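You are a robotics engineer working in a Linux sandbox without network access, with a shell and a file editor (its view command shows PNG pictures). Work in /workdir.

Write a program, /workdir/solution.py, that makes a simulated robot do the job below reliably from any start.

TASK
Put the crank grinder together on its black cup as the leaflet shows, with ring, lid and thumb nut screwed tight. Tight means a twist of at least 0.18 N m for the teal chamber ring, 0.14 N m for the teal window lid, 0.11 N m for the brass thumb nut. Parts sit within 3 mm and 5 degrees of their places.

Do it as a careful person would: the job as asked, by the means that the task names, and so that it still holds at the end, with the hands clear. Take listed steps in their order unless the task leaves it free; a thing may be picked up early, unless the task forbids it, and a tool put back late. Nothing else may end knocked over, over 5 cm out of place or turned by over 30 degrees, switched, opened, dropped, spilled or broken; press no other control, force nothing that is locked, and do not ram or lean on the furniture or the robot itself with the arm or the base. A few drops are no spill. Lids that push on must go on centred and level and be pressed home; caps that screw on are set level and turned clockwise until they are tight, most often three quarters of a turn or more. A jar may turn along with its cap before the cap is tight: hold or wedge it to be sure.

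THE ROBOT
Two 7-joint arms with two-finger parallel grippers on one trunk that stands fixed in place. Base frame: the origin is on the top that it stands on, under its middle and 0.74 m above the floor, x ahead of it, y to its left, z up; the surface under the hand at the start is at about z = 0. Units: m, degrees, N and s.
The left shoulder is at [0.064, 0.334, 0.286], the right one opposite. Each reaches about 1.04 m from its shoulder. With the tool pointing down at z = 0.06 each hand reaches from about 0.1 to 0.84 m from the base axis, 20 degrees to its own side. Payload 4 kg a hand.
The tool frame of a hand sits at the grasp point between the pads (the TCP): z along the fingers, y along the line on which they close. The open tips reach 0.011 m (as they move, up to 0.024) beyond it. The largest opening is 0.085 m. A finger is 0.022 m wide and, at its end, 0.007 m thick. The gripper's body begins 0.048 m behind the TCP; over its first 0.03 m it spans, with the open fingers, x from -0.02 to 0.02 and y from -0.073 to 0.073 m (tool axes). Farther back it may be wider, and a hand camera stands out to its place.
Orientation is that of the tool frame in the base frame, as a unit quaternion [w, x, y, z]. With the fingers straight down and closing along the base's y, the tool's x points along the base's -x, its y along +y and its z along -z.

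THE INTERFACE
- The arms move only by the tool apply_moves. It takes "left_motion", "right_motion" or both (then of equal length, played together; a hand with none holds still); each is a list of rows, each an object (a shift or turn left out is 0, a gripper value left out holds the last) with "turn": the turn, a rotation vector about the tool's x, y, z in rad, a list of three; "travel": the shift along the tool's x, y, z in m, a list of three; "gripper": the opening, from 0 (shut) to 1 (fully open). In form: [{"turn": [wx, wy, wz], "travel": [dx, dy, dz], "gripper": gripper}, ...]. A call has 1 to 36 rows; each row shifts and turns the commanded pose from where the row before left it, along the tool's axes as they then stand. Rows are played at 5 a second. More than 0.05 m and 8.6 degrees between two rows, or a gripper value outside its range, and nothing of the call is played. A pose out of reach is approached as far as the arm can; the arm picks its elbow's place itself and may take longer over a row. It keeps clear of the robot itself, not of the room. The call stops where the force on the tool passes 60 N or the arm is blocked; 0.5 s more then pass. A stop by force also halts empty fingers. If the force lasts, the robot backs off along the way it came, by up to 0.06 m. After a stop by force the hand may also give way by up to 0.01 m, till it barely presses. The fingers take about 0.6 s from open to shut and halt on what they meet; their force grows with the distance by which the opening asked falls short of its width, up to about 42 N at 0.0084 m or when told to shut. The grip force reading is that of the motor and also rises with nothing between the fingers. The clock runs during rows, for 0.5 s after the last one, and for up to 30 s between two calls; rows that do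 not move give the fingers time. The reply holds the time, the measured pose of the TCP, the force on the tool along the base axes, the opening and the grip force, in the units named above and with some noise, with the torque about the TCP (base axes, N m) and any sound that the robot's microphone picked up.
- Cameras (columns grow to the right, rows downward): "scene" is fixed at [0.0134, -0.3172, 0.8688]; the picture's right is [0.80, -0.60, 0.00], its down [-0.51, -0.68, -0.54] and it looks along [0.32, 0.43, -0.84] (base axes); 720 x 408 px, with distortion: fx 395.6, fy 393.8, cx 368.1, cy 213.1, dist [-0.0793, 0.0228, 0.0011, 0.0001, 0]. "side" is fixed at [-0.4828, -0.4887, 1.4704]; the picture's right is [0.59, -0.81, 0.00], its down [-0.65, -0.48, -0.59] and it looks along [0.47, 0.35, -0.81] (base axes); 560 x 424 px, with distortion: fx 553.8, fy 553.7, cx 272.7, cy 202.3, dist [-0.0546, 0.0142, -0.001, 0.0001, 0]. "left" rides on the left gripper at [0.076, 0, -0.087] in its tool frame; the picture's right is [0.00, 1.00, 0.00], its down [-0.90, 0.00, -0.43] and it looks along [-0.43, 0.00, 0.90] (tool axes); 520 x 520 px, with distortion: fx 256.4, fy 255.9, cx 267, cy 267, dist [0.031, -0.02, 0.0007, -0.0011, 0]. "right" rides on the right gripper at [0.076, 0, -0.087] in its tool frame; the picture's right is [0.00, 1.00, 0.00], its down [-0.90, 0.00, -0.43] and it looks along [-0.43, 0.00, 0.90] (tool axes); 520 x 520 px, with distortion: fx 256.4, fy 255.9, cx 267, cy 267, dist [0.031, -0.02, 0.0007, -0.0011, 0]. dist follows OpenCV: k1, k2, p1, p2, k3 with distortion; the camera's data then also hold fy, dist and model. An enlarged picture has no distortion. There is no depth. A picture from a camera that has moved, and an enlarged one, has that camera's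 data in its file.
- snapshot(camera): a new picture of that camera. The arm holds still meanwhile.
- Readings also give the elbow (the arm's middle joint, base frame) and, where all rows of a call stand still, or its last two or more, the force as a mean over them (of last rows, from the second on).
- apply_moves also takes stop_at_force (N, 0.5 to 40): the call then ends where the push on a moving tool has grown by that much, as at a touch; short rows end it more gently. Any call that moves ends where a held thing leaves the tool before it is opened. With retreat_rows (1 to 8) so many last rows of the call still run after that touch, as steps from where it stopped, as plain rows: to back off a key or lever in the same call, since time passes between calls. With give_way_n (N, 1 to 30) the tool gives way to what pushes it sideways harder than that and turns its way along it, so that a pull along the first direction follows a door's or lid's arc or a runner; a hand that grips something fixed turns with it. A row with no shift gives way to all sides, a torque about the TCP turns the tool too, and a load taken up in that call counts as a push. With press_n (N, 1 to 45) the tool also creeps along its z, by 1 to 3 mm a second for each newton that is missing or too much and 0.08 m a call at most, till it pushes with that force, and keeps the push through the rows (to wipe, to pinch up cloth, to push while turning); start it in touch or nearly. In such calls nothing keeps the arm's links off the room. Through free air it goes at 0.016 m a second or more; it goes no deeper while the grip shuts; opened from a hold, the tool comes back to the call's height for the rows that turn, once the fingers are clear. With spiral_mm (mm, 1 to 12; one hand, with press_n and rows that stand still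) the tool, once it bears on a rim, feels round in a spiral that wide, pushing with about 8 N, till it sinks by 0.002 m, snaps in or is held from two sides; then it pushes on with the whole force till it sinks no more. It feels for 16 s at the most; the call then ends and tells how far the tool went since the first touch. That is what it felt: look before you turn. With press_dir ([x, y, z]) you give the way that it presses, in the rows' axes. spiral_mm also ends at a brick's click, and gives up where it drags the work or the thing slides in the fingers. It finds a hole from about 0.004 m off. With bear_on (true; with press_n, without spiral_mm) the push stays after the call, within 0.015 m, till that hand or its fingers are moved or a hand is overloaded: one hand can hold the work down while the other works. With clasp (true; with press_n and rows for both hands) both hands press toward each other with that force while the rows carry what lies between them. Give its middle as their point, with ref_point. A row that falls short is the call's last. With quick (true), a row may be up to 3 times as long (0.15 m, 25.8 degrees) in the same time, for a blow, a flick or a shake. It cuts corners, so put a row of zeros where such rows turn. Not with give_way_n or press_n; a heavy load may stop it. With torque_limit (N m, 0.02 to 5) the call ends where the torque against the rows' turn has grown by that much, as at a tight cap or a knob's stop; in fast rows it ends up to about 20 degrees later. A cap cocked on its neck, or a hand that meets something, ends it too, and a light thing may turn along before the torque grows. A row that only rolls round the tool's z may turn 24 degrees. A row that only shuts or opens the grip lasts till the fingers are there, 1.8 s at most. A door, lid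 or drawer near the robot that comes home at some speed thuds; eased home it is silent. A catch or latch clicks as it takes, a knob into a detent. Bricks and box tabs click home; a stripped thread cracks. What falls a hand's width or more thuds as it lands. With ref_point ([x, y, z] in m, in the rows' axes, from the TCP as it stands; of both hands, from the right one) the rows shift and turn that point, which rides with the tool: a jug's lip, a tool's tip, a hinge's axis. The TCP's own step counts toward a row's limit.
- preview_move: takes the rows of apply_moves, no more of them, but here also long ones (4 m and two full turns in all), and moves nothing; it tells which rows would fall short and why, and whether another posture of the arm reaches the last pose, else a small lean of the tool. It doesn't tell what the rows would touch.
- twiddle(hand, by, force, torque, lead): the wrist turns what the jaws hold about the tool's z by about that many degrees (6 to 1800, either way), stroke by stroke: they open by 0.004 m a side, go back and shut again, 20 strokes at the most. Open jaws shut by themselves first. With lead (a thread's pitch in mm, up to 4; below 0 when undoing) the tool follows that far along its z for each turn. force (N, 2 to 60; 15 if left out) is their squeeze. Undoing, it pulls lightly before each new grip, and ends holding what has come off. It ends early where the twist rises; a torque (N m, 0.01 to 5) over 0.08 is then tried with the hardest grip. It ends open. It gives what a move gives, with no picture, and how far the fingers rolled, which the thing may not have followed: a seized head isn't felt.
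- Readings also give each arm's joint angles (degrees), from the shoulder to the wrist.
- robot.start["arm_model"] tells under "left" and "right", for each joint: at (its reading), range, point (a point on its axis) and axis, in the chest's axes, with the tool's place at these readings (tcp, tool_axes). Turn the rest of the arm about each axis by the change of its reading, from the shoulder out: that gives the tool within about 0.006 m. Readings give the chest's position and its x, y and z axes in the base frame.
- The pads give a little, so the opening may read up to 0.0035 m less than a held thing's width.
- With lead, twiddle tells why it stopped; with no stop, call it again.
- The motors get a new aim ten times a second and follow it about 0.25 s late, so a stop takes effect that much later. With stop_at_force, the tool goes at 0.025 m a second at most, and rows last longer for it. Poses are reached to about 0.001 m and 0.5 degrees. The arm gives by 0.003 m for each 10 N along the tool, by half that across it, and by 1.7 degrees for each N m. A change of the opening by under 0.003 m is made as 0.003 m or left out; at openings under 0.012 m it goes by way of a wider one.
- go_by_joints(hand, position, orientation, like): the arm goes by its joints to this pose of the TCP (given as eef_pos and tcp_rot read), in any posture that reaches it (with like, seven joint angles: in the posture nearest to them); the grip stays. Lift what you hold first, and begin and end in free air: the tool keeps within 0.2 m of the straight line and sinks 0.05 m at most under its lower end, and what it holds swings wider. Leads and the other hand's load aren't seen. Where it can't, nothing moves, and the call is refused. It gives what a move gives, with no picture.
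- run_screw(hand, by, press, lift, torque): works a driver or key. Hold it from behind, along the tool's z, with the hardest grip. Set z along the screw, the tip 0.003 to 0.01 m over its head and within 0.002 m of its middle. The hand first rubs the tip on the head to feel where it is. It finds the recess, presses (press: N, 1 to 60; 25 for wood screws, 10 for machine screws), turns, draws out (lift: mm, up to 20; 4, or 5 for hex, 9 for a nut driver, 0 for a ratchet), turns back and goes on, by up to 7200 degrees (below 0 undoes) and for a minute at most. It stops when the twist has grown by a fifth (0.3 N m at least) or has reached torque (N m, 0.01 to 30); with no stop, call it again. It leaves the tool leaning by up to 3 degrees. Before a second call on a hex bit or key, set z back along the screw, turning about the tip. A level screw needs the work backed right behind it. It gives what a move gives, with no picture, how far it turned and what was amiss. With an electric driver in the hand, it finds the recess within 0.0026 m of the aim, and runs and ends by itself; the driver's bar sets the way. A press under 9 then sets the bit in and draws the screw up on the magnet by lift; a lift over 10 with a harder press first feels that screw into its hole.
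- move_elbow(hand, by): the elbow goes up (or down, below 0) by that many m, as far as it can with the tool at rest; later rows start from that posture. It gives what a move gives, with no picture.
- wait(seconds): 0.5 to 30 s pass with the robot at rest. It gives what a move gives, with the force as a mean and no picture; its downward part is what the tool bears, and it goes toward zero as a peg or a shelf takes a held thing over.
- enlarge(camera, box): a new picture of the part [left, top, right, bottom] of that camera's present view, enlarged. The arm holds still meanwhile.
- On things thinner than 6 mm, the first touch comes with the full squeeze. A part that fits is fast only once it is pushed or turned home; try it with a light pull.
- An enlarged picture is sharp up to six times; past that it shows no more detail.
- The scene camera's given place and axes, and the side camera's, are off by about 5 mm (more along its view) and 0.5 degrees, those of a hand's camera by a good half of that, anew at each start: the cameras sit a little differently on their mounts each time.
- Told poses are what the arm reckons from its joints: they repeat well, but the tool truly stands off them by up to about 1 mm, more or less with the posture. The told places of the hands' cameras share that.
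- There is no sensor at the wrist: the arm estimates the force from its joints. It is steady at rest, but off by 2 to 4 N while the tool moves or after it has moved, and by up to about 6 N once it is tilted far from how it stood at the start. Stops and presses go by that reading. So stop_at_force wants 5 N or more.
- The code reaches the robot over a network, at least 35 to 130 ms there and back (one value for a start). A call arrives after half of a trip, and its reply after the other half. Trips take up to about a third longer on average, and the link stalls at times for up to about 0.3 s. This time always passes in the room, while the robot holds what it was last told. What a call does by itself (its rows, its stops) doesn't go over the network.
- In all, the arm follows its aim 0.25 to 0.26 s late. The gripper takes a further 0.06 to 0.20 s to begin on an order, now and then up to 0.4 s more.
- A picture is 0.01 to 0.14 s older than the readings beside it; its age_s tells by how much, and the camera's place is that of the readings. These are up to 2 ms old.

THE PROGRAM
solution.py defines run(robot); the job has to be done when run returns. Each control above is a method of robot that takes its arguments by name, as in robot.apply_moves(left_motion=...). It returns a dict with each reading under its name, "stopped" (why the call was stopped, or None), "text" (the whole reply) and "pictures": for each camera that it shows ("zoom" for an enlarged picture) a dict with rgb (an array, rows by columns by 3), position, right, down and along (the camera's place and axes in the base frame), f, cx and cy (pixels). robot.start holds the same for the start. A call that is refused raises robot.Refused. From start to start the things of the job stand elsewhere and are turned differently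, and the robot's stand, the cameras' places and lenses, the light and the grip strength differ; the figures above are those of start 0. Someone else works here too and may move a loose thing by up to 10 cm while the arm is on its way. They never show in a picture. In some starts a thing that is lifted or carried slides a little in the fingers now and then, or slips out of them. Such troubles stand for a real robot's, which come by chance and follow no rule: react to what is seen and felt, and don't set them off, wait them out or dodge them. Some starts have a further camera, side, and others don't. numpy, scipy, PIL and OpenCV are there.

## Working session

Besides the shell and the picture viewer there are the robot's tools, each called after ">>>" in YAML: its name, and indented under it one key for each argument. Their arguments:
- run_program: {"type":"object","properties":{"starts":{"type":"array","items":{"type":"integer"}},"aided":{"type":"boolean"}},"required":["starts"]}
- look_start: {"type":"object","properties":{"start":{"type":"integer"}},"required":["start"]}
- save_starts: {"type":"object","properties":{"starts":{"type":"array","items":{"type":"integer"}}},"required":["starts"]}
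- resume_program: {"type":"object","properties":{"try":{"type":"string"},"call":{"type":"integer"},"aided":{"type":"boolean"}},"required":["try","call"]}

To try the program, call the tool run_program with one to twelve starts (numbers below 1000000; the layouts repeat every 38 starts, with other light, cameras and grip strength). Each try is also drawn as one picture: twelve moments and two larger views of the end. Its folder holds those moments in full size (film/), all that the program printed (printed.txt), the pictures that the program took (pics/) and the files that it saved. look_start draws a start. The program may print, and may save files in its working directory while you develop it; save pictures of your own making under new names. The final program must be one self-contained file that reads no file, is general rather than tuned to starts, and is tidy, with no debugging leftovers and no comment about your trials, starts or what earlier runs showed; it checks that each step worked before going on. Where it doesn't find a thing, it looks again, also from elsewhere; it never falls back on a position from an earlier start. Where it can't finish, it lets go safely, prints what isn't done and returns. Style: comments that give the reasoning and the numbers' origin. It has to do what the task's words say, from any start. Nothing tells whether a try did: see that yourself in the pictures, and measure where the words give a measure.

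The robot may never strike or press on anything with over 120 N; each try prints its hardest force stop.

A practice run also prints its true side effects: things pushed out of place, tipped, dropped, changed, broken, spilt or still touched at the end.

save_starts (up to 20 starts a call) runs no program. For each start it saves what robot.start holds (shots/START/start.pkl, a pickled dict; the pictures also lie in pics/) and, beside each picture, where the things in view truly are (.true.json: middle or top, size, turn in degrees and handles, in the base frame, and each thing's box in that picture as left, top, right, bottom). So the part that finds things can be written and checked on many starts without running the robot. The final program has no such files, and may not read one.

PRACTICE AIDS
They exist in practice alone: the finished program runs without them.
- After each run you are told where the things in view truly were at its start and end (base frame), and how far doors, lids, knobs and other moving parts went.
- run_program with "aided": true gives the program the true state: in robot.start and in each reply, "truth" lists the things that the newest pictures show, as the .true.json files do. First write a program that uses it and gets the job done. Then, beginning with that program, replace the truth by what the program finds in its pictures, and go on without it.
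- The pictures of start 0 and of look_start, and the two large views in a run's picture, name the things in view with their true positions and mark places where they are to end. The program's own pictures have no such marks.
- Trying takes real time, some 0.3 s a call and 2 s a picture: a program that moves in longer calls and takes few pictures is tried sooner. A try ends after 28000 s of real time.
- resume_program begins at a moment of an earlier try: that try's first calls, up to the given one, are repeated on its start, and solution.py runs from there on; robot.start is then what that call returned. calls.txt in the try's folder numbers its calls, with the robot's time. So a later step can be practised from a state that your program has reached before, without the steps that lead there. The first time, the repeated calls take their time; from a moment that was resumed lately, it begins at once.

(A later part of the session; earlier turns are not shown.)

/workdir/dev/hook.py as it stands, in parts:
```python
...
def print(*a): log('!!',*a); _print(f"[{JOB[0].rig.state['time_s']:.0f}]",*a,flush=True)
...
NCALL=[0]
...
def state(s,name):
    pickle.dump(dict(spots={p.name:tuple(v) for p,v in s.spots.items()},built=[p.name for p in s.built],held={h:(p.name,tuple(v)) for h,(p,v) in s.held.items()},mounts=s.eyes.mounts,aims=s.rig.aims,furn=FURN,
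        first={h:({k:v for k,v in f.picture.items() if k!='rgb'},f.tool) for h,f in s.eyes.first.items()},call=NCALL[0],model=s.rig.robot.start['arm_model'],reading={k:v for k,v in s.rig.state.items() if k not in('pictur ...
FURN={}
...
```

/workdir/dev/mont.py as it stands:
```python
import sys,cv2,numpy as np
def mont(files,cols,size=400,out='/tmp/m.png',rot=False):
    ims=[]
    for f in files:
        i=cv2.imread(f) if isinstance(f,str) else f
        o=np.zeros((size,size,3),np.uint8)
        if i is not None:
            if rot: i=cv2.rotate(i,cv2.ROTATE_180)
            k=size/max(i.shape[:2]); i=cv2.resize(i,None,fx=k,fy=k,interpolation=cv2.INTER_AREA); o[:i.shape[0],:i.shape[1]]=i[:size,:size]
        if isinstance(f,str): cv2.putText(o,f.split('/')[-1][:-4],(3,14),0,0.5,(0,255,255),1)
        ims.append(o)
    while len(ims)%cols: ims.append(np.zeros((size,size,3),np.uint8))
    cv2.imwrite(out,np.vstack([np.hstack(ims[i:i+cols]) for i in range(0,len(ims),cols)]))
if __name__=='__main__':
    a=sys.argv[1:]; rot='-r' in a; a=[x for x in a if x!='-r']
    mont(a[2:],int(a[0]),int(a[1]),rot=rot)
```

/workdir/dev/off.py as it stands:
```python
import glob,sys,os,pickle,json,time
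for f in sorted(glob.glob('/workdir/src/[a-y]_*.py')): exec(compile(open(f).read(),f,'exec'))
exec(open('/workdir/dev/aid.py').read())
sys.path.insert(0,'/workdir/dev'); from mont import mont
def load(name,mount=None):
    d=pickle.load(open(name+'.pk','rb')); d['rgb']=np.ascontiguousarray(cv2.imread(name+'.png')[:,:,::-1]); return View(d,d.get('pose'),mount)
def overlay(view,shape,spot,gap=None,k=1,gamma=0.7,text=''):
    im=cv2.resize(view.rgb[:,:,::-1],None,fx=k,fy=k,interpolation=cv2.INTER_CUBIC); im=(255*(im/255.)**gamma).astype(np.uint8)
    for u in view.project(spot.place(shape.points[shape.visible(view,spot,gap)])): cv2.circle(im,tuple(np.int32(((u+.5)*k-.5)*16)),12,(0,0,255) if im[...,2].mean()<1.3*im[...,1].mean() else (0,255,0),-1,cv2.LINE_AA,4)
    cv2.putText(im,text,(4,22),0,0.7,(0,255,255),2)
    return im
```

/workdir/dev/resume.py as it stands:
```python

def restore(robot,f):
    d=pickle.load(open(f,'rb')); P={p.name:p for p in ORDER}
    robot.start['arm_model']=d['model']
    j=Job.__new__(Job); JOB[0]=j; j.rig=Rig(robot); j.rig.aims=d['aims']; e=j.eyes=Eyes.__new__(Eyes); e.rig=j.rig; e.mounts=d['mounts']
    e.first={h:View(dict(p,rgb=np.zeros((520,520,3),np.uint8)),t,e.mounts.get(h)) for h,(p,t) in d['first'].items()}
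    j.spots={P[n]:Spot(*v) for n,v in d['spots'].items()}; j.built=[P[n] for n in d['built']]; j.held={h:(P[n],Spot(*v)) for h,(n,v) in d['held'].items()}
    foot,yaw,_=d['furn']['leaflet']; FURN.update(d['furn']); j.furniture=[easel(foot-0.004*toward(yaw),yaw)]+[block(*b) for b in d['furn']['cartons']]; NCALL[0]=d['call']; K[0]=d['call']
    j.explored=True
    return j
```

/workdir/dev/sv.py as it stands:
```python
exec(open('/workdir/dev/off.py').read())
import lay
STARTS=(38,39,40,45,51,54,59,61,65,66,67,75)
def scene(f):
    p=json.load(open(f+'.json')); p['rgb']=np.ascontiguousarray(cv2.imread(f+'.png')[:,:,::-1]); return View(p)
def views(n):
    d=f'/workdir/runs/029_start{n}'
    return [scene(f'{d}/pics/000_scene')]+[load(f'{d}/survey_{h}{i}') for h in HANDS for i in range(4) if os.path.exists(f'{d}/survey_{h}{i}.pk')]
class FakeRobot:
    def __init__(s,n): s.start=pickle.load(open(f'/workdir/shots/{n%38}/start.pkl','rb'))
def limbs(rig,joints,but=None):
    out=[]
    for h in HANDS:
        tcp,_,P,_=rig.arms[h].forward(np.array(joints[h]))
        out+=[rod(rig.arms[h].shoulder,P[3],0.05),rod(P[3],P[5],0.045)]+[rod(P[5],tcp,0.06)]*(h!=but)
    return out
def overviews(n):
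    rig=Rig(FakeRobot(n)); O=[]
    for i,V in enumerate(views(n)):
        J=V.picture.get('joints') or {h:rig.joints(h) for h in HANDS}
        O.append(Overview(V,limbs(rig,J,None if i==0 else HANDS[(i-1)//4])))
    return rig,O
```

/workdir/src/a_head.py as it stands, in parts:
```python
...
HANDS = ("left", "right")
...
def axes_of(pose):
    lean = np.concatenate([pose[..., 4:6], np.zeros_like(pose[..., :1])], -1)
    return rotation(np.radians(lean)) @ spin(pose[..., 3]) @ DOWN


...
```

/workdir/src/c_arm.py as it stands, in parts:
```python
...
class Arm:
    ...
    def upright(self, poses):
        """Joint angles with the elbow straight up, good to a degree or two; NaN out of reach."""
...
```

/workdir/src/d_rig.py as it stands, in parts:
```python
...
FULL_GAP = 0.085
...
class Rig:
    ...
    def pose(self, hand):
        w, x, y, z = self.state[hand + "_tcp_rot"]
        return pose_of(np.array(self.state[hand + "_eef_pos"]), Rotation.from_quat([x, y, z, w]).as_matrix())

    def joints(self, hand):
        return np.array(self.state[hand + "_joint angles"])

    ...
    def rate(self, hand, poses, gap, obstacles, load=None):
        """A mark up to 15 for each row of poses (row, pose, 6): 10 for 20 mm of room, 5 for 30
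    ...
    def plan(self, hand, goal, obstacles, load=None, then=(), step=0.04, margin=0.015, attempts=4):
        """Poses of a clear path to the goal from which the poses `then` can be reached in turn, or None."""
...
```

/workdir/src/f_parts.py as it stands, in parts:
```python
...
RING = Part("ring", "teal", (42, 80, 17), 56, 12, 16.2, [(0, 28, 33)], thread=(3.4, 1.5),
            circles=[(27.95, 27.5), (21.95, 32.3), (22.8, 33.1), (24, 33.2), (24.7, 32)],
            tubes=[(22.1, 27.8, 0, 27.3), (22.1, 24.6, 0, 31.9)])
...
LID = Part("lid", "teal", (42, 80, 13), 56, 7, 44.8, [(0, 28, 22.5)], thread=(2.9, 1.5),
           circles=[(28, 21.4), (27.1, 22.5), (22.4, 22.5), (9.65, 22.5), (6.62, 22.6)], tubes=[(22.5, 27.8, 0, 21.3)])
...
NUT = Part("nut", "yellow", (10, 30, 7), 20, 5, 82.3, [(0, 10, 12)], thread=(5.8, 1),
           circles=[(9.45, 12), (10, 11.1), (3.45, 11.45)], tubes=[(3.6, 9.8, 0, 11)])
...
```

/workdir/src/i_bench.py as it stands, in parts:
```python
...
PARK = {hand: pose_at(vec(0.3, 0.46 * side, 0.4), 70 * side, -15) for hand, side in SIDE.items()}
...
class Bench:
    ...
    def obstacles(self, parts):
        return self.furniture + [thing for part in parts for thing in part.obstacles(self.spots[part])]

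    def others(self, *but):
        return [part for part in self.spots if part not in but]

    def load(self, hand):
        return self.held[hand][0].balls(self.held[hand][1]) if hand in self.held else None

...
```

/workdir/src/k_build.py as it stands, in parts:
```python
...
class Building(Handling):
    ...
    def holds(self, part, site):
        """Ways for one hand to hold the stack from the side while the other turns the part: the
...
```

>>> run_program:
  starts: [0,39,65,16,2,29,13,21]
  aided: true

```text
start 0: the program ran to its end; ended at 618 s after 461 calls; force stops 0; side effects: none; picture: runs/034_start0/film.png
truly, at the start (base frame, m): black catch cup middle [0.354, 0.243, 0.011], turned -9.0 degrees; gold sifting screen middle [0.383, 0.421, 0.006], turned -52.0 degrees; red toothed plate middle [0.413, -0.121, 0.008], turned -172.0 degrees; purple rotor middle [0.274, 0.189, 0.021], turned 47.0 degrees; grinder crank middle [0.19, -0.154, 0.015], turned 22.0 degrees; teal chamber ring middle [0.238, -0.024, 0.017], turned 103.0 degrees; teal window lid middle [0.352, 0.076, 0.011], turned -58.0 degrees; brass thumb nut middle [0.242, 0.075, 0.006], turned -39.0 degrees; leaflet middle [0.596, 0.135, 0.133], turned -95.0 degrees; stock carton middle [0.3, 0.63, 0.045], turned -93.0 degrees; stock carton middle [0.3, -0.37, 0.045], turned -87.0 degrees
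truly, at the end (base frame, m): black catch cup middle [0.4, -0.019, 0.011], turned 11.0 degrees; gold sifting screen middle [0.383, -0.106, 0.016], turned -148.0 degrees; red toothed plate middle [0.413, -0.121, 0.008], turned -172.0 degrees; purple rotor middle [0.274, 0.189, 0.021], turned 47.0 degrees; grinder crank middle [0.19, -0.154, 0.015], turned 22.0 degrees; teal chamber ring middle [0.238, -0.024, 0.017], turned 103.0 degrees; teal window lid middle [0.352, 0.076, 0.011], turned -58.0 degrees; brass thumb nut middle [0.242, 0.075, 0.006], turned -39.0 degrees; stock carton middle [0.3, -0.37, 0.045], turned -87.0 degrees; stock carton middle [0.3, 0.63, 0.045], turned -93.0 degrees
[65] Calibrating on the ring failed: this is not the ring.
[266] At the screen: the part has slipped out of the fingers.
[267] At the screen: the screen has left the fingers.
[357] At the screen: the screen was not found.
[439] At the screen: the screen was not found.
[524] At the screen: the screen was not found.
[610] At the screen: the screen was not found.
[618] Not done: screen, ring, plate, rotor, lid, crank, nut.
[618] END calls 461 real 514 cpu 43

start 39: the program ran to its end; ended at 1026 s after 677 calls; force stops 0; side effects: none; picture: runs/034_start39/film.png
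truly, at the start (base frame, m): black catch cup middle [0.201, 0.228, 0.011], turned 36.0 degrees; gold sifting screen middle [0.405, 0.109, 0.006], turned -18.0 degrees; red toothed plate middle [0.14, -0.061, 0.008], turned -154.0 degrees; purple rotor middle [0.174, 0.361, 0.021], turned 45.0 degrees; grinder crank middle [0.222, -0.207, 0.015], turned 15.0 degrees; teal chamber ring middle [0.317, -0.242, 0.017], turned 114.0 degrees; teal window lid middle [0.275, 0.056, 0.011], turned 172.0 degrees; brass thumb nut middle [0.47, 0.279, 0.006], turned -107.0 degrees; leaflet middle [0.653, 0.077, 0.133], turned -92.0 degrees; stock carton middle [0.35, 0.58, 0.045], turned -93.0 degrees; stock carton middle [0.35, -0.42, 0.045], turned -87.0 degrees
truly, at the end (base frame, m): black catch cup middle [0.399, 0.0, 0.011], turned 41.0 degrees; gold sifting screen middle [0.399, 0.0, 0.023], turned -79.0 degrees; red toothed plate middle [0.399, -0.001, 0.053], turned 1.0 degrees; purple rotor middle [0.141, 0.288, 0.013], turned -75.0 degrees; grinder crank middle [0.222, -0.207, 0.015], turned 15.0 degrees; teal chamber ring middle [0.399, 0.0, 0.033], turned -33.0 degrees; teal window lid middle [0.275, 0.056, 0.011], turned 172.0 degrees; brass thumb nut middle [0.47, 0.279, 0.006], turned -107.0 degrees; stock carton middle [0.35, -0.42, 0.045], turned -87.0 degrees; stock carton middle [0.35, 0.58, 0.045], turned -93.0 degrees
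[506] At the rotor: the part has slipped out of the fingers.
[622] At the rotor: the rotor was not found.
[722] At the rotor: the rotor was not found.
[821] At the rotor: the rotor was not found.
[919] At the rotor: the rotor was not found.
[1018] At the rotor: the rotor was not found.
[1026] Not done: rotor, lid, crank, nut.
[1026] END calls 677 real 944 cpu 52

start 65: the program ran to its end; ended at 918 s after 615 calls; force stops 0; side effects: none; picture: runs/034_start65/film.png
truly, at the start (base frame, m): black catch cup middle [0.301, 0.188, 0.011], turned 50.0 degrees; gold sifting screen middle [0.178, -0.019, 0.006], turned 98.0 degrees; red toothed plate middle [0.235, -0.141, 0.008], turned 139.0 degrees; purple rotor middle [-0.028, 0.252, 0.021], turned -30.0 degrees; grinder crank middle [0.139, -0.227, 0.015], turned 85.0 degrees; teal chamber ring middle [0.127, 0.096, 0.017], turned 124.0 degrees; teal window lid middle [0.204, 0.266, 0.011], turned -172.0 degrees; brass thumb nut middle [0.056, -0.214, 0.006], turned -159.0 degrees; leaflet middle [0.498, 0.106, 0.133], turned -91.0 degrees
truly, at the end (base frame, m): black catch cup middle [0.301, 0.188, 0.011], turned 6.0 degrees; gold sifting screen middle [0.301, 0.188, 0.023], turned -127.0 degrees; red toothed plate middle [0.223, -0.009, 0.008], turned -60.0 degrees; purple rotor middle [-0.028, 0.252, 0.021], turned -30.0 degrees; grinder crank middle [0.139, -0.227, 0.015], turned 85.0 degrees; teal chamber ring middle [0.301, 0.188, 0.033], turned 86.0 degrees; teal window lid middle [0.204, 0.266, 0.011], turned -172.0 degrees; brass thumb nut middle [0.056, -0.214, 0.006], turned -159.0 degrees; stock carton middle [0.2, -0.47, 0.045], turned -87.0 degrees;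 stock carton middle [0.2, 0.53, 0.045], turned -93.0 degrees
[419] At the plate: the part has slipped out of the fingers.
[522] At the plate: the plate was not found.
[617] At the plate: the plate was not found.
[717] At the plate: the plate was not found.
[813] At the plate: the plate was not found.
[908] At the plate: the plate was not found.
[918] Not done: plate, rotor, lid, crank, nut.
[918] END calls 615 real 847 cpu 52

start 16: the program ran to its end; ended at 1501 s after 859 calls; force stops 0; side effects: none; picture: runs/034_start16/film.png
truly, at the start (base frame, m): black catch cup middle [0.354, 0.24, 0.011], turned -176.0 degrees; gold sifting screen middle [0.275, 0.298, 0.006], turned -9.0 degrees; red toothed plate middle [0.315, -0.051, 0.008], turned -13.0 degrees; purple rotor middle [0.409, 0.059, 0.021], turned 111.0 degrees; grinder crank middle [0.24, -0.271, 0.015], turned -175.0 degrees; teal chamber ring middle [0.189, 0.103, 0.017], turned 82.0 degrees; teal window lid middle [0.155, 0.307, 0.011], turned -174.0 degrees; brass thumb nut middle [0.105, -0.087, 0.006], turned -11.0 degrees; leaflet middle [0.59, 0.175, 0.133], turned -85.0 degrees; stock carton middle [0.3, 0.63, 0.045], turned -93.0 degrees; stock carton middle [0.3, -0.37, 0.045], turned -87.0 degrees
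truly, at the end (base frame, m): black catch cup middle [0.216, -0.103, 0.011], turned -140.0 degrees; gold sifting screen middle [0.217, -0.103, 0.023], turned -43.0 degrees; red toothed plate middle [0.216, -0.103, 0.053], turned 138.0 degrees; purple rotor middle [0.217, -0.104, 0.073], turned -2.0 degrees; grinder crank middle [0.196, -0.101, 0.089], turned 173.0 degrees; teal chamber ring middle [0.216, -0.103, 0.033], turned 112.0 degrees; teal window lid middle [0.216, -0.103, 0.056], turned -153.0 degrees; brass thumb nut middle [0.217, -0.104, 0.088], turned 97.0 degrees; stock carton middle [0.3, -0.37, 0.045], turned -87.0 degrees; stock carton middle [0.3, 0.63, 0.045], turned -93.0 degrees
[206] At the cup: the part has slipped out of the fingers.
[207] At the cup: the cup has left the fingers.
[421] At the ring: the part has slipped out of the fingers.
[922] At the crank: the crank does not sit home.
[1006] At the crank: the crank does not sit home.
[1068] At the crank: the part has slipped out of the fingers.
[1501] The grinder is assembled and its three threads are tight.
[1501] END calls 859 real 1869 cpu 72

start 2: the program ran to its end; ended at 1489 s after 904 calls; force stops 0; side effects: none; picture: runs/034_start2/film.png
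truly, at the start (base frame, m): black catch cup middle [0.128, 0.06, 0.011], turned 165.0 degrees; gold sifting screen middle [0.025, 0.227, 0.006], turned 115.0 degrees; red toothed plate middle [0.318, -0.248, 0.008], turned -106.0 degrees; purple rotor middle [0.112, -0.055, 0.021], turned 72.0 degrees; grinder crank middle [0.324, -0.143, 0.015], turned 7.0 degrees; teal chamber ring middle [0.365, 0.118, 0.017], turned -145.0 degrees; teal window lid middle [0.235, 0.268, 0.011], turned 167.0 degrees; brass thumb nut middle [0.28, 0.182, 0.006], turned -23.0 degrees; leaflet middle [0.556, 0.042, 0.133], turned -93.0 degrees; stock carton middle [0.25, 0.48, 0.045], turned -93.0 degrees
truly, at the end (base frame, m): black catch cup middle [0.253, -0.057, 0.011], turned -148.0 degrees; gold sifting screen middle [0.253, -0.058, 0.023], turned -75.0 degrees; red toothed plate middle [0.253, -0.057, 0.053], turned -84.0 degrees; purple rotor middle [0.252, -0.057, 0.073], turned 131.0 degrees; grinder crank middle [0.269, -0.044, 0.089], turned 37.0 degrees; teal chamber ring middle [0.253, -0.057, 0.033], turned -175.0 degrees; teal window lid middle [0.253, -0.057, 0.056], turned -24.0 degrees; brass thumb nut middle [0.252, -0.057, 0.088], turned 53.0 degrees; stock carton middle [0.25, 0.48, 0.045], turned -93.0 degrees; stock carton middle [0.25, -0.52, 0.045], turned -87.0 degrees
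[65] Calibrating on the lid failed: this is not the lid.
[192] At the cup: the part has slipped out of the fingers.
[193] At the cup: the cup has left the fingers.
[324] At the ring: the part has slipped out of the fingers.
[325] At the ring: the ring has left the fingers.
[488] At the ring: the part has slipped out of the fingers.
[552] At the ring: no arm finds a clear way there.
[839] At the lid: no arm finds a clear way there.
[1254] At the nut: no arm finds a clear way there.
[1296] At the nut: no arm finds a clear way there.
[1349] At the nut: no arm finds a clear way there.
[1433] At the nut: no arm finds a clear way there.
[1448] At the nut: the nut is not seen on the stack.
[1475] At the nut: the nut is not seen on the stack.
[1489] Not done: nut.
[1489] END calls 904 real 1951 cpu 63

start 29: the program ran to its end; ended at 1202 s after 791 calls; force stops 0; side effects: none; picture: runs/034_start29/film.png
truly, at the start (base frame, m): black catch cup middle [0.107, -0.004, 0.011], turned -5.0 degrees; gold sifting screen middle [0.519, 0.138, 0.006], turned -53.0 degrees; red toothed plate middle [0.269, -0.038, 0.008], turned -171.0 degrees; purple rotor middle [0.15, -0.116, 0.021], turned 117.0 degrees; grinder crank middle [0.227, -0.11, 0.015], turned -2.0 degrees; teal chamber ring middle [0.226, -0.47, 0.017], turned -109.0 degrees; teal window lid middle [0.24, 0.13, 0.011], turned 0.0 degrees; brass thumb nut middle [0.15, -0.519, 0.006], turned 68.0 degrees; leaflet middle [0.508, -0.278, 0.133], turned -102.0 degrees; stock carton middle [0.3, 0.33, 0.045], turned -93.0 degrees
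truly, at the end (base frame, m): black catch cup middle [0.425, 0.012, 0.011], turned -117.0 degrees; gold sifting screen middle [0.425, 0.012, 0.023], turned 25.0 degrees; red toothed plate middle [0.425, 0.012, 0.053], turned -133.0 degrees; purple rotor middle [0.425, 0.011, 0.073], turned -67.0 degrees; grinder crank middle [0.406, 0.004, 0.089], turned -160.0 degrees; teal chamber ring middle [0.425, 0.012, 0.033], turned -76.0 degrees; teal window lid middle [0.425, 0.012, 0.056], turned -169.0 degrees; brass thumb nut middle [0.425, 0.011, 0.088], turned 102.0 degrees; stock carton middle [0.3, 0.33, 0.045], turned -93.0 degrees; stock carton middle [0.3, -0.67, 0.045], turned -87.0 degrees; leaflet middle [0.508, -0.278, 0.133], turned -102.0 degrees; green name card middle [0.344, 0.751, 0.063], turned -100.0 degrees; purple name card middle [0.306, 0.758, 0.063], turned -100.0 degrees
[63] Calibrating on the ring failed: this is not the ring.
[65] Calibrating on the lid failed: this is not the lid.
[822] At the nut: the part has slipped out of the fingers.
[857] At the nut: the part has slipped out of the fingers.
[1202] The grinder is assembled and its three threads are tight.
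[1202] END calls 791 real 1530 cpu 55

start 13: the program ran to its end; ended at 1057 s after 681 calls; force stops 0; side effects: none; picture: runs/034_start13/film.png
truly, at the start (base frame, m): black catch cup middle [0.165, 0.259, 0.011], turned -101.0 degrees; gold sifting screen middle [-0.097, 0.251, 0.006], turned -25.0 degrees; red toothed plate middle [0.186, -0.191, 0.008], turned 23.0 degrees; purple rotor middle [0.317, 0.124, 0.021], turned 19.0 degrees; grinder crank middle [0.201, 0.068, 0.015], turned 110.0 degrees; teal chamber ring middle [0.314, -0.006, 0.017], turned 20.0 degrees; teal window lid middle [0.056, 0.126, 0.011], turned 105.0 degrees; brass thumb nut middle [0.453, 0.061, 0.006], turned -107.0 degrees; leaflet middle [0.394, 0.331, 0.133], turned -45.0 degrees; stock carton middle [0.509, -0.226, 0.045], turned -42.0 degrees
truly, at the end (base frame, m): black catch cup middle [0.21, -0.094, 0.011], turned -6.0 degrees; gold sifting screen middle [0.21, -0.094, 0.023], turned 107.0 degrees; red toothed plate middle [0.21, -0.094, 0.053], turned 9.0 degrees; purple rotor middle [0.21, -0.094, 0.073], turned -1.0 degrees; grinder crank middle [0.19, -0.093, 0.089], turned 177.0 degrees; teal chamber ring middle [0.21, -0.094, 0.033], turned -97.0 degrees; teal window lid middle [0.21, -0.094, 0.056], turned 20.0 degrees; brass thumb nut middle [0.21, -0.094, 0.088], turned 8.0 degrees; leaflet middle [0.394, 0.331, 0.133], turned -45.0 degrees
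[61] Calibrating on the lid failed: this is not the lid.
[1057] The grinder is assembled and its three threads are tight.
[1057] END calls 681 real 1479 cpu 44

start 21: the program ran to its end; ended at 628 s after 398 calls; force stops 0; side effects: none; picture: runs/034_start21/film.png
truly, at the start (base frame, m): black catch cup middle [0.324, 0.22, 0.011], turned 176.0 degrees; gold sifting screen middle [0.158, 0.341, 0.006], turned 119.0 degrees; red toothed plate middle [0.263, -0.122, 0.008], turned 145.0 degrees; purple rotor middle [0.208, 0.21, 0.021], turned -80.0 degrees; grinder crank middle [0.316, 0.014, 0.015], turned 62.0 degrees; teal chamber ring middle [0.376, -0.237, 0.017], turned -8.0 degrees; teal window lid middle [0.346, 0.113, 0.011], turned -104.0 degrees; brass thumb nut middle [0.253, 0.139, 0.006], turned 78.0 degrees; leaflet middle [0.529, -0.016, 0.133], turned -91.0 degrees; stock carton middle [0.25, 0.48, 0.045], turned -93.0 degrees
truly, at the end (base frame, m): black catch cup middle [0.201, 0.081, 0.011], turned -26.0 degrees; gold sifting screen middle [0.201, 0.081, 0.023], turned 76.0 degrees; red toothed plate middle [0.263, -0.122, 0.008], turned 145.0 degrees; purple rotor middle [0.208, 0.21, 0.021], turned -80.0 degrees; grinder crank middle [0.316, 0.014, 0.015], turned 62.0 degrees; teal chamber ring middle [0.201, 0.081, 0.033], turned 34.0 degrees; teal window lid middle [0.346, 0.113, 0.011], turned -104.0 degrees; brass thumb nut middle [0.253, 0.139, 0.006], turned 78.0 degrees; stock carton middle [0.25, 0.48, 0.045], turned -93.0 degrees; stock carton middle [0.25, -0.52, 0.045], turned -87.0 degrees
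[94] Calibrating on the plate failed: this is not the plate.
[103] Calibrating on the ring failed: this is not the ring.
[107] Calibrating on the lid failed: this is not the lid.
[407] At the ring: no arm finds a clear way there.
[450] At the ring: no arm finds a clear way there.
[493] At the ring: no arm finds a clear way there.
[536] At the ring: no arm finds a clear way there.
[579] At the ring: no arm finds a clear way there.
[624] At the ring: no arm finds a clear way there.
[628] Not done: ring, plate, rotor, lid, crank, nut.
[628] END calls 398 real 674 cpu 44
```

```bash
cd /workdir; for n in 0 39 65 16 2 29; do echo "== $n"; grep -B3 -A1 "left the tool" runs/034_start$n/log.txt | cut -c1-150 | grep -v "^--"; done
```

```text
== 0
[253]   go left [  0.383   0.421   0.077 159.964  -0.113   0.02 ] q [ -11   26    6  126   -6   29 -138]
[253]  fit v039_screen l su 0.86 at [383.2 421.5  -0. ] tilt 0.0 true-err [ 0.2  0.5 -0. ] t0
[260]   gap left 48.5 N 41.6 True
[266]    stopped: stopped in row 23 (left hand): the held thing left the tool; the commanded pose is now the measured  call 167
[266] !! At the screen: the part has slipped out of the fingers.
== 39
[499]   go right [  0.177   0.357   0.077 -49.985   9.038   7.699] q [  66   63  -29   51   18   63 -135]
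[499]  fit v051_rotor r su 0.91 at [174.1 360.2  -0. ] tilt 0.0 true-err [ 0.1 -0.8 -0. ] t0
[504]   gap right 12.0 N 21.9 True
[506]    stopped: stopped in row 4 (right hand): the held thing left the tool; the commanded pose is now the measured  call 291
[506] !! At the rotor: the part has slipped out of the fingers.
== 65
[409]   go left [ 0.235 -0.141  0.077  0.229 -0.115  0.114] q [ 49  46 -34  92  31  52 -95]
[409]  fit v042_plate l su 0.93 at [ 234.7 -141.4    0.2] tilt 0.0 true-err [-0.3 -0.4  0.2] t0
[415]   gap left 48.9 N 43.5 True
[419]    stopped: stopped in row 9 (left hand): the held thing left the tool; the commanded pose is now the measured o call 233
[419] !! At the plate: the part has slipped out of the fingers.
== 16
[194]  fit v028_cup l su 0.90 at [417.1 247.1   0.1] tilt 0.0 true-err [ 0.1 -0.9  0.1] t0
[201]   gap left 55.5 N 42.1 True
[202]  fit v029_cup l su 0.84 at [416.5 246.9  48.1] tilt 0.2 true-err [-0.5 -0.1  0.1] t0
[206]    stopped: stopped in row 11 (left hand): the held thing left the tool; the commanded pose is now the measured  call 117
[206] !! At the cup: the part has slipped out of the fingers.
[413]  fit v047_ring l su 0.91 at [219.5 -99.5  16.5] tilt 0.0 true-err [-0.5 -0.5  0.5] t0
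[419]   gap left 55.2 N 42.4 True
[419]   top height 0.3 ring(0.219, -0.099, 0.033)y-52t0z0.016 cup(0.219, -0.099, 0.011)y43t0z0.0
[421]    stopped: stopped in row 7 (left hand): the held thing left the tool; the commanded pose is now the measured o call 240
[421] !! At the ring: the part has slipped out of the fingers.
[1060]   go left [ 0.32  -0.     0.082 31.214 -0.282  0.159] q [  27   38  -36  109   32   43 -112]
[1060]  fit v101_crank l su 0.95 at [319.6  -0.9  -0.2] tilt 0.0 true-err [-0.2 -1.1 -0.2] t0 dyaw 0.0
[1066]   gap left 18.0 N 42.4 True
[1068]    stopped: stopped in row 5 (left hand): the held thing left the tool; the commanded pose is now the measured o call 617
[1068] !! At the crank: the part has slipped out of the fingers.
== 2
[184]   go right [  0.127   0.06    0.077 170.016   0.144   0.333] q [ 37  57 -72 113  63  63  31]
[184]  fit v026_cup r su 0.88 at [127.3  60.    0.2] tilt 0.0 true-err [-0.7  0.   0.2] t0
[190]   gap right 55.6 N 21.7 True
[192]    stopped: stopped in row 4 (right hand): the held thing left the tool; the commanded pose is now the measured  call 108
[192] !! At the cup: the part has slipped out of the fingers.
[316]   go right [ 0.365  0.118  0.077 -0.115 -0.115 -0.229] q [ -96  -59 -118   83  -53   70  -16]
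[316]  fit v039_ring r su 0.91 at [364.7 117.9  -0. ] tilt 0.0 true-err [-0.3 -0.1 -0. ] t0
[322]   gap right 55.1 N 22.4 True
[324]    stopped: stopped in row 4 (right hand): the held thing left the tool; the commanded pose is now the measured  call 187
[324] !! At the ring: the part has slipped out of the fingers.
[481]  fit v052_ring l su 0.87 at [262.6 -62.8  16. ] tilt 0.0 true-err [ 0.6 -0.8 -0. ] t0
[486]   gap left 55.9 N 21.9 True
[486]   top height -0.2 ring(0.261, -0.063, 0.033)y13t0z0.016 cup(0.261, -0.063, 0.011)y38t0z0.0
[488]    stopped: stopped in row 7 (left hand): the held thing left the tool; the commanded pose is now the measured o call 279
[488] !! At the ring: the part has slipped out of the fingers.
== 29
[813]   go left [ 0.28  -0.04   0.081  0.115  0.    -0.   ] q [ 33  40 -39 106  35  46 -91]
[813]  fit v099_nut l su 0.91 at [280.4 -39.5   0.5] tilt 0.0 true-err [0.4 0.5 0.5] t0
[819]   gap left 19.9 N 27.8 True
[822]    stopped: stopped in row 5 (left hand): the held thing left the tool; the commanded pose is now the measured o call 531
[822] !! At the nut: the part has slipped out of the fingers.
[849]   go left [ 0.317 -0.048  0.08   9.87   0.219  0.134] q [ 36  41 -31 101  28  46 -90]
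[849]  fit v104_nut l su 0.80 at [316.9 -48.6   0.1] tilt 0.0 true-err [ 35.9  -9.6 -47.9] t0
[855]   gap left 19.5 N 27.6 True
[857]    stopped: stopped in row 1 (left hand): the held thing left the tool; the commanded pose is now the measured o call 559
[857] !! At the nut: the part has slipped out of the fingers.
```

```bash
cd /workdir && grep -A14 "left the tool" runs/034_start0/log.txt | cut -c1-170 | head -24; echo; grep -A9 "left the tool" runs/034_start65/log.txt | cut -c1-170|head -14; echo; grep -A10 "left the tool" runs/034_start29/log.txt | cut -c1-170; python3 - <<'E'
import pickle,glob
for n,p in ((0,'screen'),(65,'plate'),(39,'rotor')):
    f=sorted(glob.glob(f'/workdir/runs/034_start{n}/v*_{p}.pk'))
    print(f[-6:]); print(pickle.load(open(f[-1],'rb'))['truth'][p])
E
```

```text
[266]    stopped: stopped in row 23 (left hand): the held thing left the tool; the commanded pose is now the measured  call 167
[266] !! At the screen: the part has slipped out of the fingers.
[266] ## recover ['screen'] call 167
[266] # let_go []
[267] # put_aside ['left']
[267] !! At the screen: the screen has left the fingers.
[267] ## recover ['screen'] call 168
[267] # let_go []
[276] # locate ['cup']
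[280]   go left [ 0.401 -0.019  0.3    0.115 -0.229  0.229] q [ 30  27 -26  75  11  80 -55]
[282]   go left [ 0.403 -0.018  0.111  0.115 -0.229  0.229] q [ 31  39 -22  94  17  51 -60]
[282]  fit v041_cup l su 0.91 at [400.4 -18.7   0. ] tilt 0.0 true-err [0.4 0.3 0. ] t0
[282] # locate ['screen']
[284]   go left [ 0.377 -0.096  0.3    0.115 -0.114 -0.344] q [ 40  33 -25  65  14  84 -63]
[287]   go left [ 0.38  -0.104  0.107  0.115  0.229  0.   ] q [ 41  45 -22  82  18  57 -68]

[419]    stopped: stopped in row 9 (left hand): the held thing left the tool; the commanded pose is now the measured o call 233
[419] !! At the plate: the part has slipped out of the fingers.
[419] ## recover ['plate'] call 233
[419] # let_go []
[427] # locate ['ring']
[431]   go left [ 0.302  0.189  0.3    0.229 -0.344  0.228] q [  6  -2 -23 110  -1  72 -28]
[439]   go right [ 0.302  0.189  0.134  0.     0.115 -0.   ] q [ 48  49 -34  72  27  67 -83]
[439]  fit v044_ring r su 0.91 at [301.9 188.   16.2] tilt 0.0 true-err [0.9 0.  0.2] t0
[439] # locate ['plate']
[442]   go right [ 0.291  0.012  0.3    0.     0.115 -0.   ] q [ 25  20 -42  89  14  76 -69]

[822]    stopped: stopped in row 5 (left hand): the held thing left the tool; the commanded pose is now the measured o call 531
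[822] !! At the nut: the part has slipped out of the fingers.
[822] ## recover ['nut'] call 531
[822] # let_go []
[830] # locate ['lid']
[833]   go left [0.423 0.02  0.3   0.229 0.229 0.115] q [ 15  30 -43  76  20  82 -57]
[839]   go left [  0.424   0.02    0.157 180.     -0.115   0.115] q [  2  58 -79  92  57  80  93]
[839]  fit v101_lid l su 0.72 at [423.9  19.7  44.2] tilt 0.0 true-err [-0.1 -0.3 -0.8] t0
[839] # locate ['nut']
[845]   go left [ 0.335 -0.047  0.3   -0.    -0.458 -0.115] q [ 28  27 -41  79  18  80 -69]
[847]   go left [ 0.317 -0.048  0.107 -0.115 -0.114  0.115] q [ 33  39 -36 100  28  50 -80]
--
[857]    stopped: stopped in row 1 (left hand): the held thing left the tool; the commanded pose is now the measured o call 559
[857] !! At the nut: the part has slipped out of the fingers.
[857] ## recover ['nut'] call 559
[857] # let_go []
[865] # locate ['lid']
[868]   go left [ 0.426  0.02   0.3    0.229 -0.     0.115] q [ 17  29 -38  76  18  81 -55]
[874]   go left [   0.423    0.02     0.157 -159.851    0.133   -0.093] q [  3  53 -72  92  52  75  77]
[874]  fit v106_lid l su 0.74 at [423.9  19.9  44.4] tilt 0.0 true-err [-0.1 -0.1 -0.6] t0
[874] # locate ['nut']
[879]   go left [ 0.32  -0.049  0.3   -0.229 -0.115 -0.344] q [ 31  26 -38  81  16  79 -69]
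[881]   go left [ 0.297 -0.014  0.106 -0.344  0.114 -0.115] q [ 33  34 -32 108  25  45 -79]
['/workdir/runs/034_start0/v070_screen.pk', '/workdir/runs/034_start0/v079_screen.pk', '/workdir/runs/034_start0/v090_screen.pk', '/workdir/runs/034_start0/v099_screen.pk', '/workdir/runs/034_start0/v110_screen.pk', '/workdir/runs/034_start0/v119_screen.pk']
{'name': 'gold sifting screen', 'centre': [0.383, -0.106, 0.016], 'size': [0.049, 0.049, 0.012], 'yaw': -148.0, 'tilt': 31, 'foot_top_z': [-0.007, 0.038]}
['/workdir/runs/034_start65/v095_plate.pk', '/workdir/runs/034_start65/v104_plate.pk', '/workdir/runs/034_start65/v115_plate.pk', '/workdir/runs/034_start65/v124_plate.pk', '/workdir/runs/034_start65/v135_plate.pk', '/workdir/runs/034_start65/v144_plate.pk']
{'name': 'red toothed plate', 'centre': [0.223, -0.009, 0.008], 'size': [0.049, 0.049, 0.016], 'yaw': -60.0, 'tilt': 180, 'foot_top_z': [0.0, 0.016]}
['/workdir/runs/034_start39/v104_rotor.pk', '/workdir/runs/034_start39/v113_rotor.pk', '/workdir/runs/034_start39/v124_rotor.pk', '/workdir/runs/034_start39/v133_rotor.pk', '/workdir/runs/034_start39/v144_rotor.pk', '/workdir/runs/034_start39/v153_rotor.pk']
{'name': 'purple rotor', 'centre': [0.141, 0.288, 0.013], 'size': [0.043, 0.043, 0.041], 'yaw': -75.0, 'tilt': 122, 'foot_top_z': [-0.023, 0.049]}
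```

```bash
cd /workdir/runs && python3 ../dev/mont.py 3 460 034_start0/v070_screen.png 034_start65/v095_plate.png 034_start39/v104_rotor.png 034_start0/v039_screen.png 034_start65/v042_plate.png 034_start39/v051_rotor.png
```

```text
(no output)
```

View /tmp/m.png

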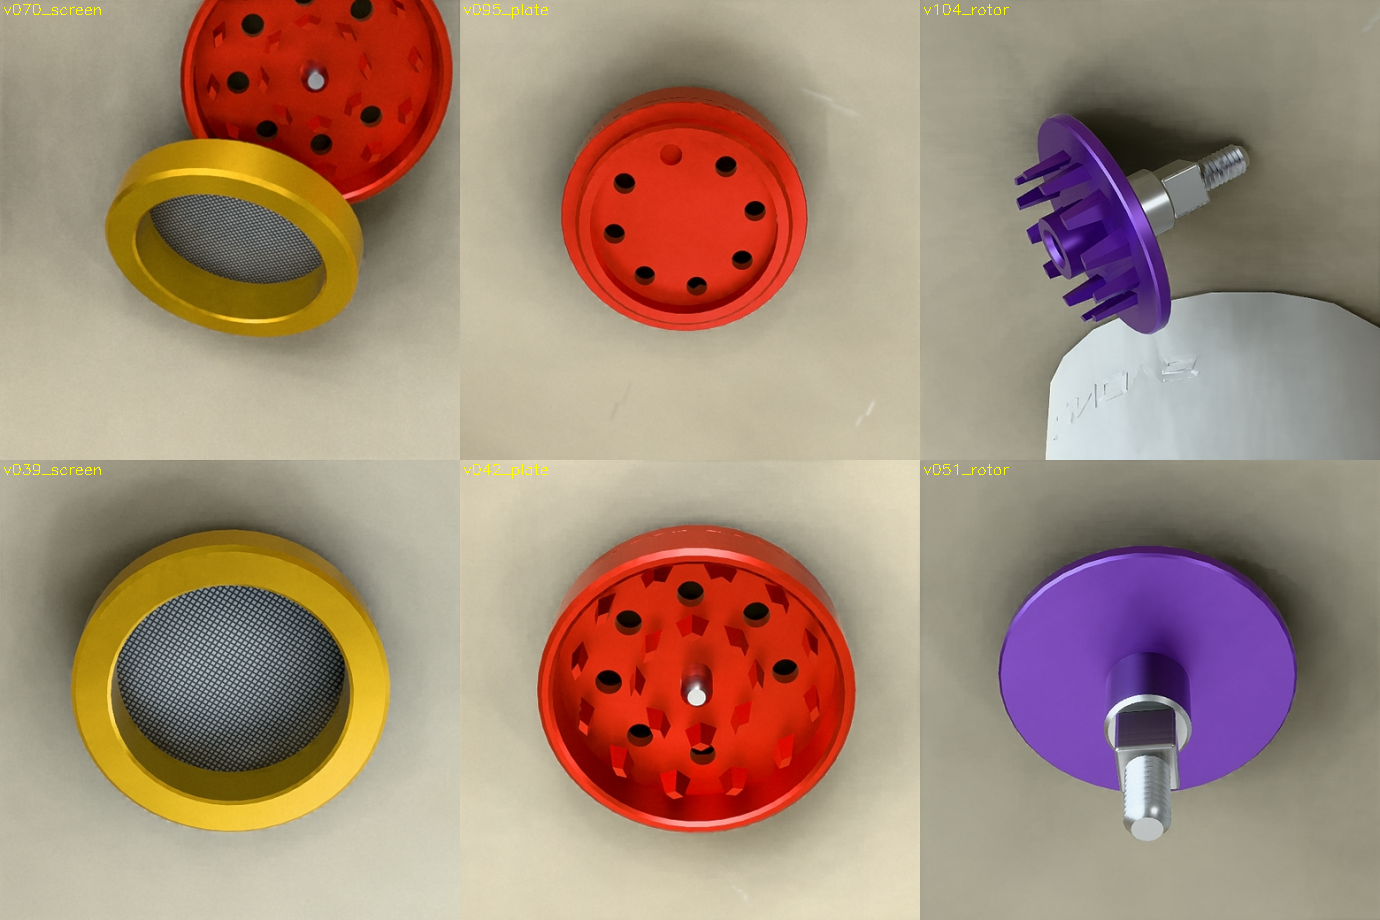

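```bash
cd /workdir; sed -n '/## tighten/,$p' runs/034_start21/log.txt | head -12 | cut -c1-150; echo ...; grep -B3 "clear way" runs/034_start2/log.txt | cut -c1-150| head -30; echo; sed -n '/## put_on ..crank/,/## put_on ..nut/p' runs/034_start16/log.txt | grep -v " go " | cut -c1-150 | head -36
```

```text
[396] ## tighten ['ring'] call 242
[407] !! At the ring: no arm finds a clear way there.
[407] ## recover ['ring'] call 248
[407] # let_go []
[411] # locate ['ring']
[414]   go left [ 0.197  0.08   0.301  0.115  0.    -0.115] q [  8  -1 -52 108  -1  72 -59]
[422]   go right [ 0.195  0.08   0.132  0.229 -0.     0.115] q [  42   36  -44  103   31   53 -100]
[422]  fit v054_ring r su 0.87 at [197.8  79.7  16.2] tilt 0.0 true-err [ 0.8 -0.3  0.2] t0
[422] ## run_down ['ring'] call 260
[427]  fit v055_ring r su 0.90 at [197.5  80.3  16.4] tilt 0.0 true-err [0.5 0.3 0.4] t0
[433]   gap right 55.4 N 43.6 True
[433]   top height 0.2 ring(0.197, 0.08, 0.033)y-9t0z0.016 cup(0.197, 0.08, 0.011)y-69t0z0.0
...
[524]   gap left 55.9 N 21.3 True
[524]   top height -0.2 ring(0.246, -0.054, 0.033)y56t0z0.016 cup(0.246, -0.054, 0.011)y80t0z0.0
[537] ## tighten ['ring'] call 308
[552] !! At the ring: no arm finds a clear way there.
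--
[822]   gap right 55.9 N 21.6 True
[822]   top height 0.1 lid(0.248, -0.054, 0.056)y-117t0z0.045 cup(0.248, -0.054, 0.011)y97t0z0.0
[835] ## tighten ['lid'] call 483
[839] !! At the lid: no arm finds a clear way there.
--
[1237]   gap right 20.0 N 22.4 True
[1237]   top height -0.1 nut(0.253, -0.057, 0.088)y-131t0z0.082 crank(0.234, -0.049, 0.089)y154t1z0.074 rotor(0.253, -0.057, 0.073)y-112t0z0.052
[1250] ## tighten_nut [] call 752
[1254] !! At the nut: no arm finds a clear way there.
--
[1274]   gap left 20.0 N 21.9 True
[1274]   top height -0.3 nut(0.254, -0.058, 0.088)y-40t0z0.082 crank(0.266, -0.075, 0.089)y-55t0z0.074 rotor(0.254, -0.058, 0.073)y39t0z0.052
[1287] ## tighten_nut [] call 781
[1296] !! At the nut: no arm finds a clear way there.
--
[1324]   gap left 20.0 N 22.3 True
[1324]   top height -0.6 nut(0.253, -0.059, 0.088)y52t0z0.082 crank(0.269, -0.046, 0.089)y36t0z0.074 rotor(0.253, -0.059, 0.073)y131t0z0.052
[1336] ## tighten_nut [] call 811
[1349] !! At the nut: no arm finds a clear way there.
--
[1409]   gap left 20.0 N 22.0 True
[1409]   top height 0.2 nut(0.253, -0.057, 0.088)y-37t0z0.082 crank(0.266, -0.074, 0.089)y-53t0z0.074 rotor(0.253, -0.057, 0.073)y41t0z0.052
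[1421] ## tighten_nut [] call 862
[1433] !! At the nut: no arm finds a clear way there.

[853] ## put_on ['crank'] call 494
[853] # pick ['crank']
[863]  fit v082_crank l su 0.89 at [ 260.3 -269.9   -0.8] tilt 0.0 true-err [-0.1 -0.7 -0.8] t0 dyaw 0.8
[870]   gap left 14.9 N 42.8 True
[871] # put_aside ['left']
[871]  fit v083_crank l su 0.78 at [ 260.9 -269.4   47.5] tilt 0.5 true-err [ 0.5 -0.5 -0.5] t0 dyaw 0.6
[882]  fit v084_crank l su 0.85 at [301.4  19.7  47.3] tilt 1.5 true-err [-0.2 -0.1  0.3] t1 dyaw 0.3
[883]   lower from [-0.7 -0.2 11. ] miss [-0.6 -0.2 -1. ]
[886]    stopped: stopped in row 9 (left hand): the force on the tool changed by as much as was asked; the commanded p call 510
[886]   lowered [ 0.  -0.6  0.5] F [0.7, 1.0, 1.5]
[890] # pick ['crank']
[894]  fit v085_crank l su 0.95 at [299.6  20.1  -0.3] tilt 0.0 true-err [-0.3  0.2 -0.3] t0 dyaw -0.3
[900]   gap left 18.0 N 42.7 True
[911]  fit v086_lid l su 0.89 at [217.6 -97.9  44.3] tilt 0.0 true-err [-0.4  0.1 -0.7] t0
[911]  fit v087_crank l su 0.86 at [ 172.7 -153.5  106.8] tilt 0.5 true-err [-0.4 -0.2 -0.2] t0 dyaw 0.5
[914]   lower from [-0.6  0.  25.3] miss [-0.6  0.  -0.1]
[919]   lowered [-0.3  0.  -0. ] F [0.2, 0.1, 2.7]
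[922]  fit v088_crank l su 0.81 at [217.2 -99.4  72.3] tilt 7.1 true-err [-0.1  0.2  5.3] t10 dyaw -0.4
[922] !! At the crank: the crank does not sit home.
[922] ## recover ['crank'] call 533
[922] # let_go []
[937] # lies_on_stack ['crank']
[942]  fit v089_crank l su 0.87 at [217.2 -97.7  74.9] tilt 8.2 true-err [-0.1  1.8  7.9] t10 dyaw 0.7
[942] ## put_on ['crank'] call 543
[942] # pick ['crank']
[950]  fit v090_crank l su 0.84 at [217.1 -98.1  76.6] tilt 8.2 true-err [-0.2  1.4  9.6] t10 dyaw 0.4
[957]   gap left 18.0 N 42.8 True
[958] # put_aside ['left']
[958]  fit v091_crank l su 0.91 at [216.7 -97.  124. ] tilt 9.3 true-err [-0.5  1.5  9. ] t10 dyaw 0.6
[963]  fit v092_crank l su 0.88 at [321.1  -0.   47.7] tilt 1.3 true-err [ 0.3 -0.3  0.7] t0 dyaw 0.5
[965]   lower from [-0.2 -0.1 11.6] miss [-0.1 -0.1 -0.4]
[968]    stopped: stopped in row 10 (left hand): the force on the tool changed by as much as was asked; the commanded  call 557
[969]    stopped: stopped in row 3 (left hand): the force on the tool changed by as much as was asked; the commanded p call 558
[969]   lowered [0.4 0.1 1.1] F [0.0, -0.8, -0.2]
[973] # pick ['crank']
[979]  fit v093_crank l su 0.93 at [319.5  -0.5  -0.3] tilt 0.0 true-err [-0.2 -0.7 -0.3] t0 dyaw -0.0
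```

```bash
cd /workdir && sed -n 243,250p runs/034_start21/calls.txt | cut -c1-220; cat > dev/st.py <<'E'
exec(open('/workdir/dev/sv.py').read())
JOB=[None]; FURN={}; NCALL=[0]; K=[0]
exec(open('/workdir/dev/resume.py').read())
def mm(v): return np.round(np.array(v)*1000,1)
class R: pass
def offline(f):
    d=pickle.load(open(f,'rb')); r=R(); r.start=d['reading']; j=restore(r,f); j.rig.reachable=lambda *a:True
    return j
def teleport(j,hand,pose,q=None):
    q=j.rig.arms[hand].upright(pose) if q is None else q
    j.rig.state[hand+'_joint angles']=q.tolist(); j.rig.aims[hand]=pose.copy(); j.rig.state[hand+'_eef_pos']=pose[:3].tolist()
    x,y,z,w=Rotation.from_matrix(axes_of(pose)).as_quat(); j.rig.state[hand+'_tcp_rot']=[w,x,y,z]
E
cat > /tmp/t1.py <<'E'
exec(open('/workdir/dev/st.py').read())
for f,part in (('034_start21/state_242_tighten_ring.pk',RING),('034_start2/state_483_tighten_lid.pk',LID),('034_start2/state_752_tighten_nut.pk',NUT)):
    j=offline('/workdir/runs/'+f); print(f,j.site,[(p.name,s.point[:2]) for p,s in j.spots.items() if p not in j.built],{h:j.rig.joints(h) for h in HANDS})
    for h in HANDS: teleport(j,h,PARK[h])
    poses,bonus=j.holds(part,j.site); obs=j.obstacles(j.others(*j.built))
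    m=np.array([j.rig.rate(h,poses,FULL_GAP,obs) for h in HANDS]); tot=m+bonus
    for k in np.argsort(-tot.ravel())[:6]:
        i,r=np.unravel_index(k,tot.shape); h=HANDS[i]
        if tot[i,r]==-np.inf: break
        p=j.rig.plan(h,poses[r,0],j.obstacles(j.spots),None,[poses[r,1]])
        print('  ',h,poses[r,1].round(3),round(m[i,r],1),round(bonus[i,r],1),j.rig.arms[h].upright(poses[r,1]).round(),None if p is None else len(p))
E
python3 /tmp/t1.py
```

```text
243 395.9 s preview_move
244 403.7 s apply_moves
245 404.6 s apply_moves
246 406.9 s go_by_joints
247 407.0 s snapshot
248 407.1 s snapshot
249 408.6 s apply_moves
250 409.4 s apply_moves
034_start21/state_242_tighten_ring.pk [0.1967 0.0798 0.    ] [('plate', array([ 0.2619, -0.1231])), ('rotor', array([0.208 , 0.2093])), ('lid', array([0.3457, 0.113 ])), ('crank', array([ 0.3062, -0.0048])), ('nut', array([0.2535, 0.1389]))] {'left': array([ 54.3,  22.7,  -8.1, 134. ,   6.8,  23.5, 133.7]), 'right': array([-37.6,   3. ,   0.2,  88.3,  -8.1, 101.3, -33. ])}
   left [  0.187   0.083   0.062 340.    -27.362 -75.175] 9.5 0.0 [138.  80.  -0. 140.  74.  65. 141.] None
   left [  0.187   0.083   0.077 340.    -27.362 -75.175] 9.2 -1.5 [138.  78.  -0. 141.  74.  65. 142.] None
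   left [  0.187   0.082   0.112 350.    -13.892 -78.785] 7.8 -5.0 [132.  66.  -0. 137.  64.  69. 159.] 39
034_start2/state_483_tighten_lid.pk [ 0.2477 -0.0538  0.    ] [('crank', array([ 0.3044, -0.146 ])), ('nut', array([0.2794, 0.1823]))] {'left': array([-27. ,   2.7,  11.7,  88.8,  -8.5, 101.2, -32.1]), 'right': array([  38.7,   21.7,  -21.7,  122.1,   12.8,   38.3, -153.6])}
   right [  0.241  -0.046   0.062 310.    -61.284 -51.423] 6.9 -2.3 [  92.   73.   -0.   86.   38.   97. -167.] None
   right [  0.241  -0.046   0.077 310.    -61.284 -51.423] 7.2 -3.8 [  92.   71.   -0.   87.   38.   98. -166.] None
   right [  0.241  -0.046   0.092 310.    -61.284 -51.423] 6.4 -5.4 [  92.   69.   -0.   88.   38.   98. -166.] None
034_start2/state_752_tighten_nut.pk [ 0.2528 -0.0574  0.    ] [] {'left': array([-27.1,   2.7,  11.3,  88.6,  -8.5, 101.4, -32.2]), 'right': array([  26.9,   21.8,  -35.4,  120.2,   18.2,   43.3, -159.2])}
   right [  0.2    -0.077   0.096  20.     29.072 -79.874] 8.1 0.0 [135.  79.  -0. 141.  73.  70. 142.] None
```

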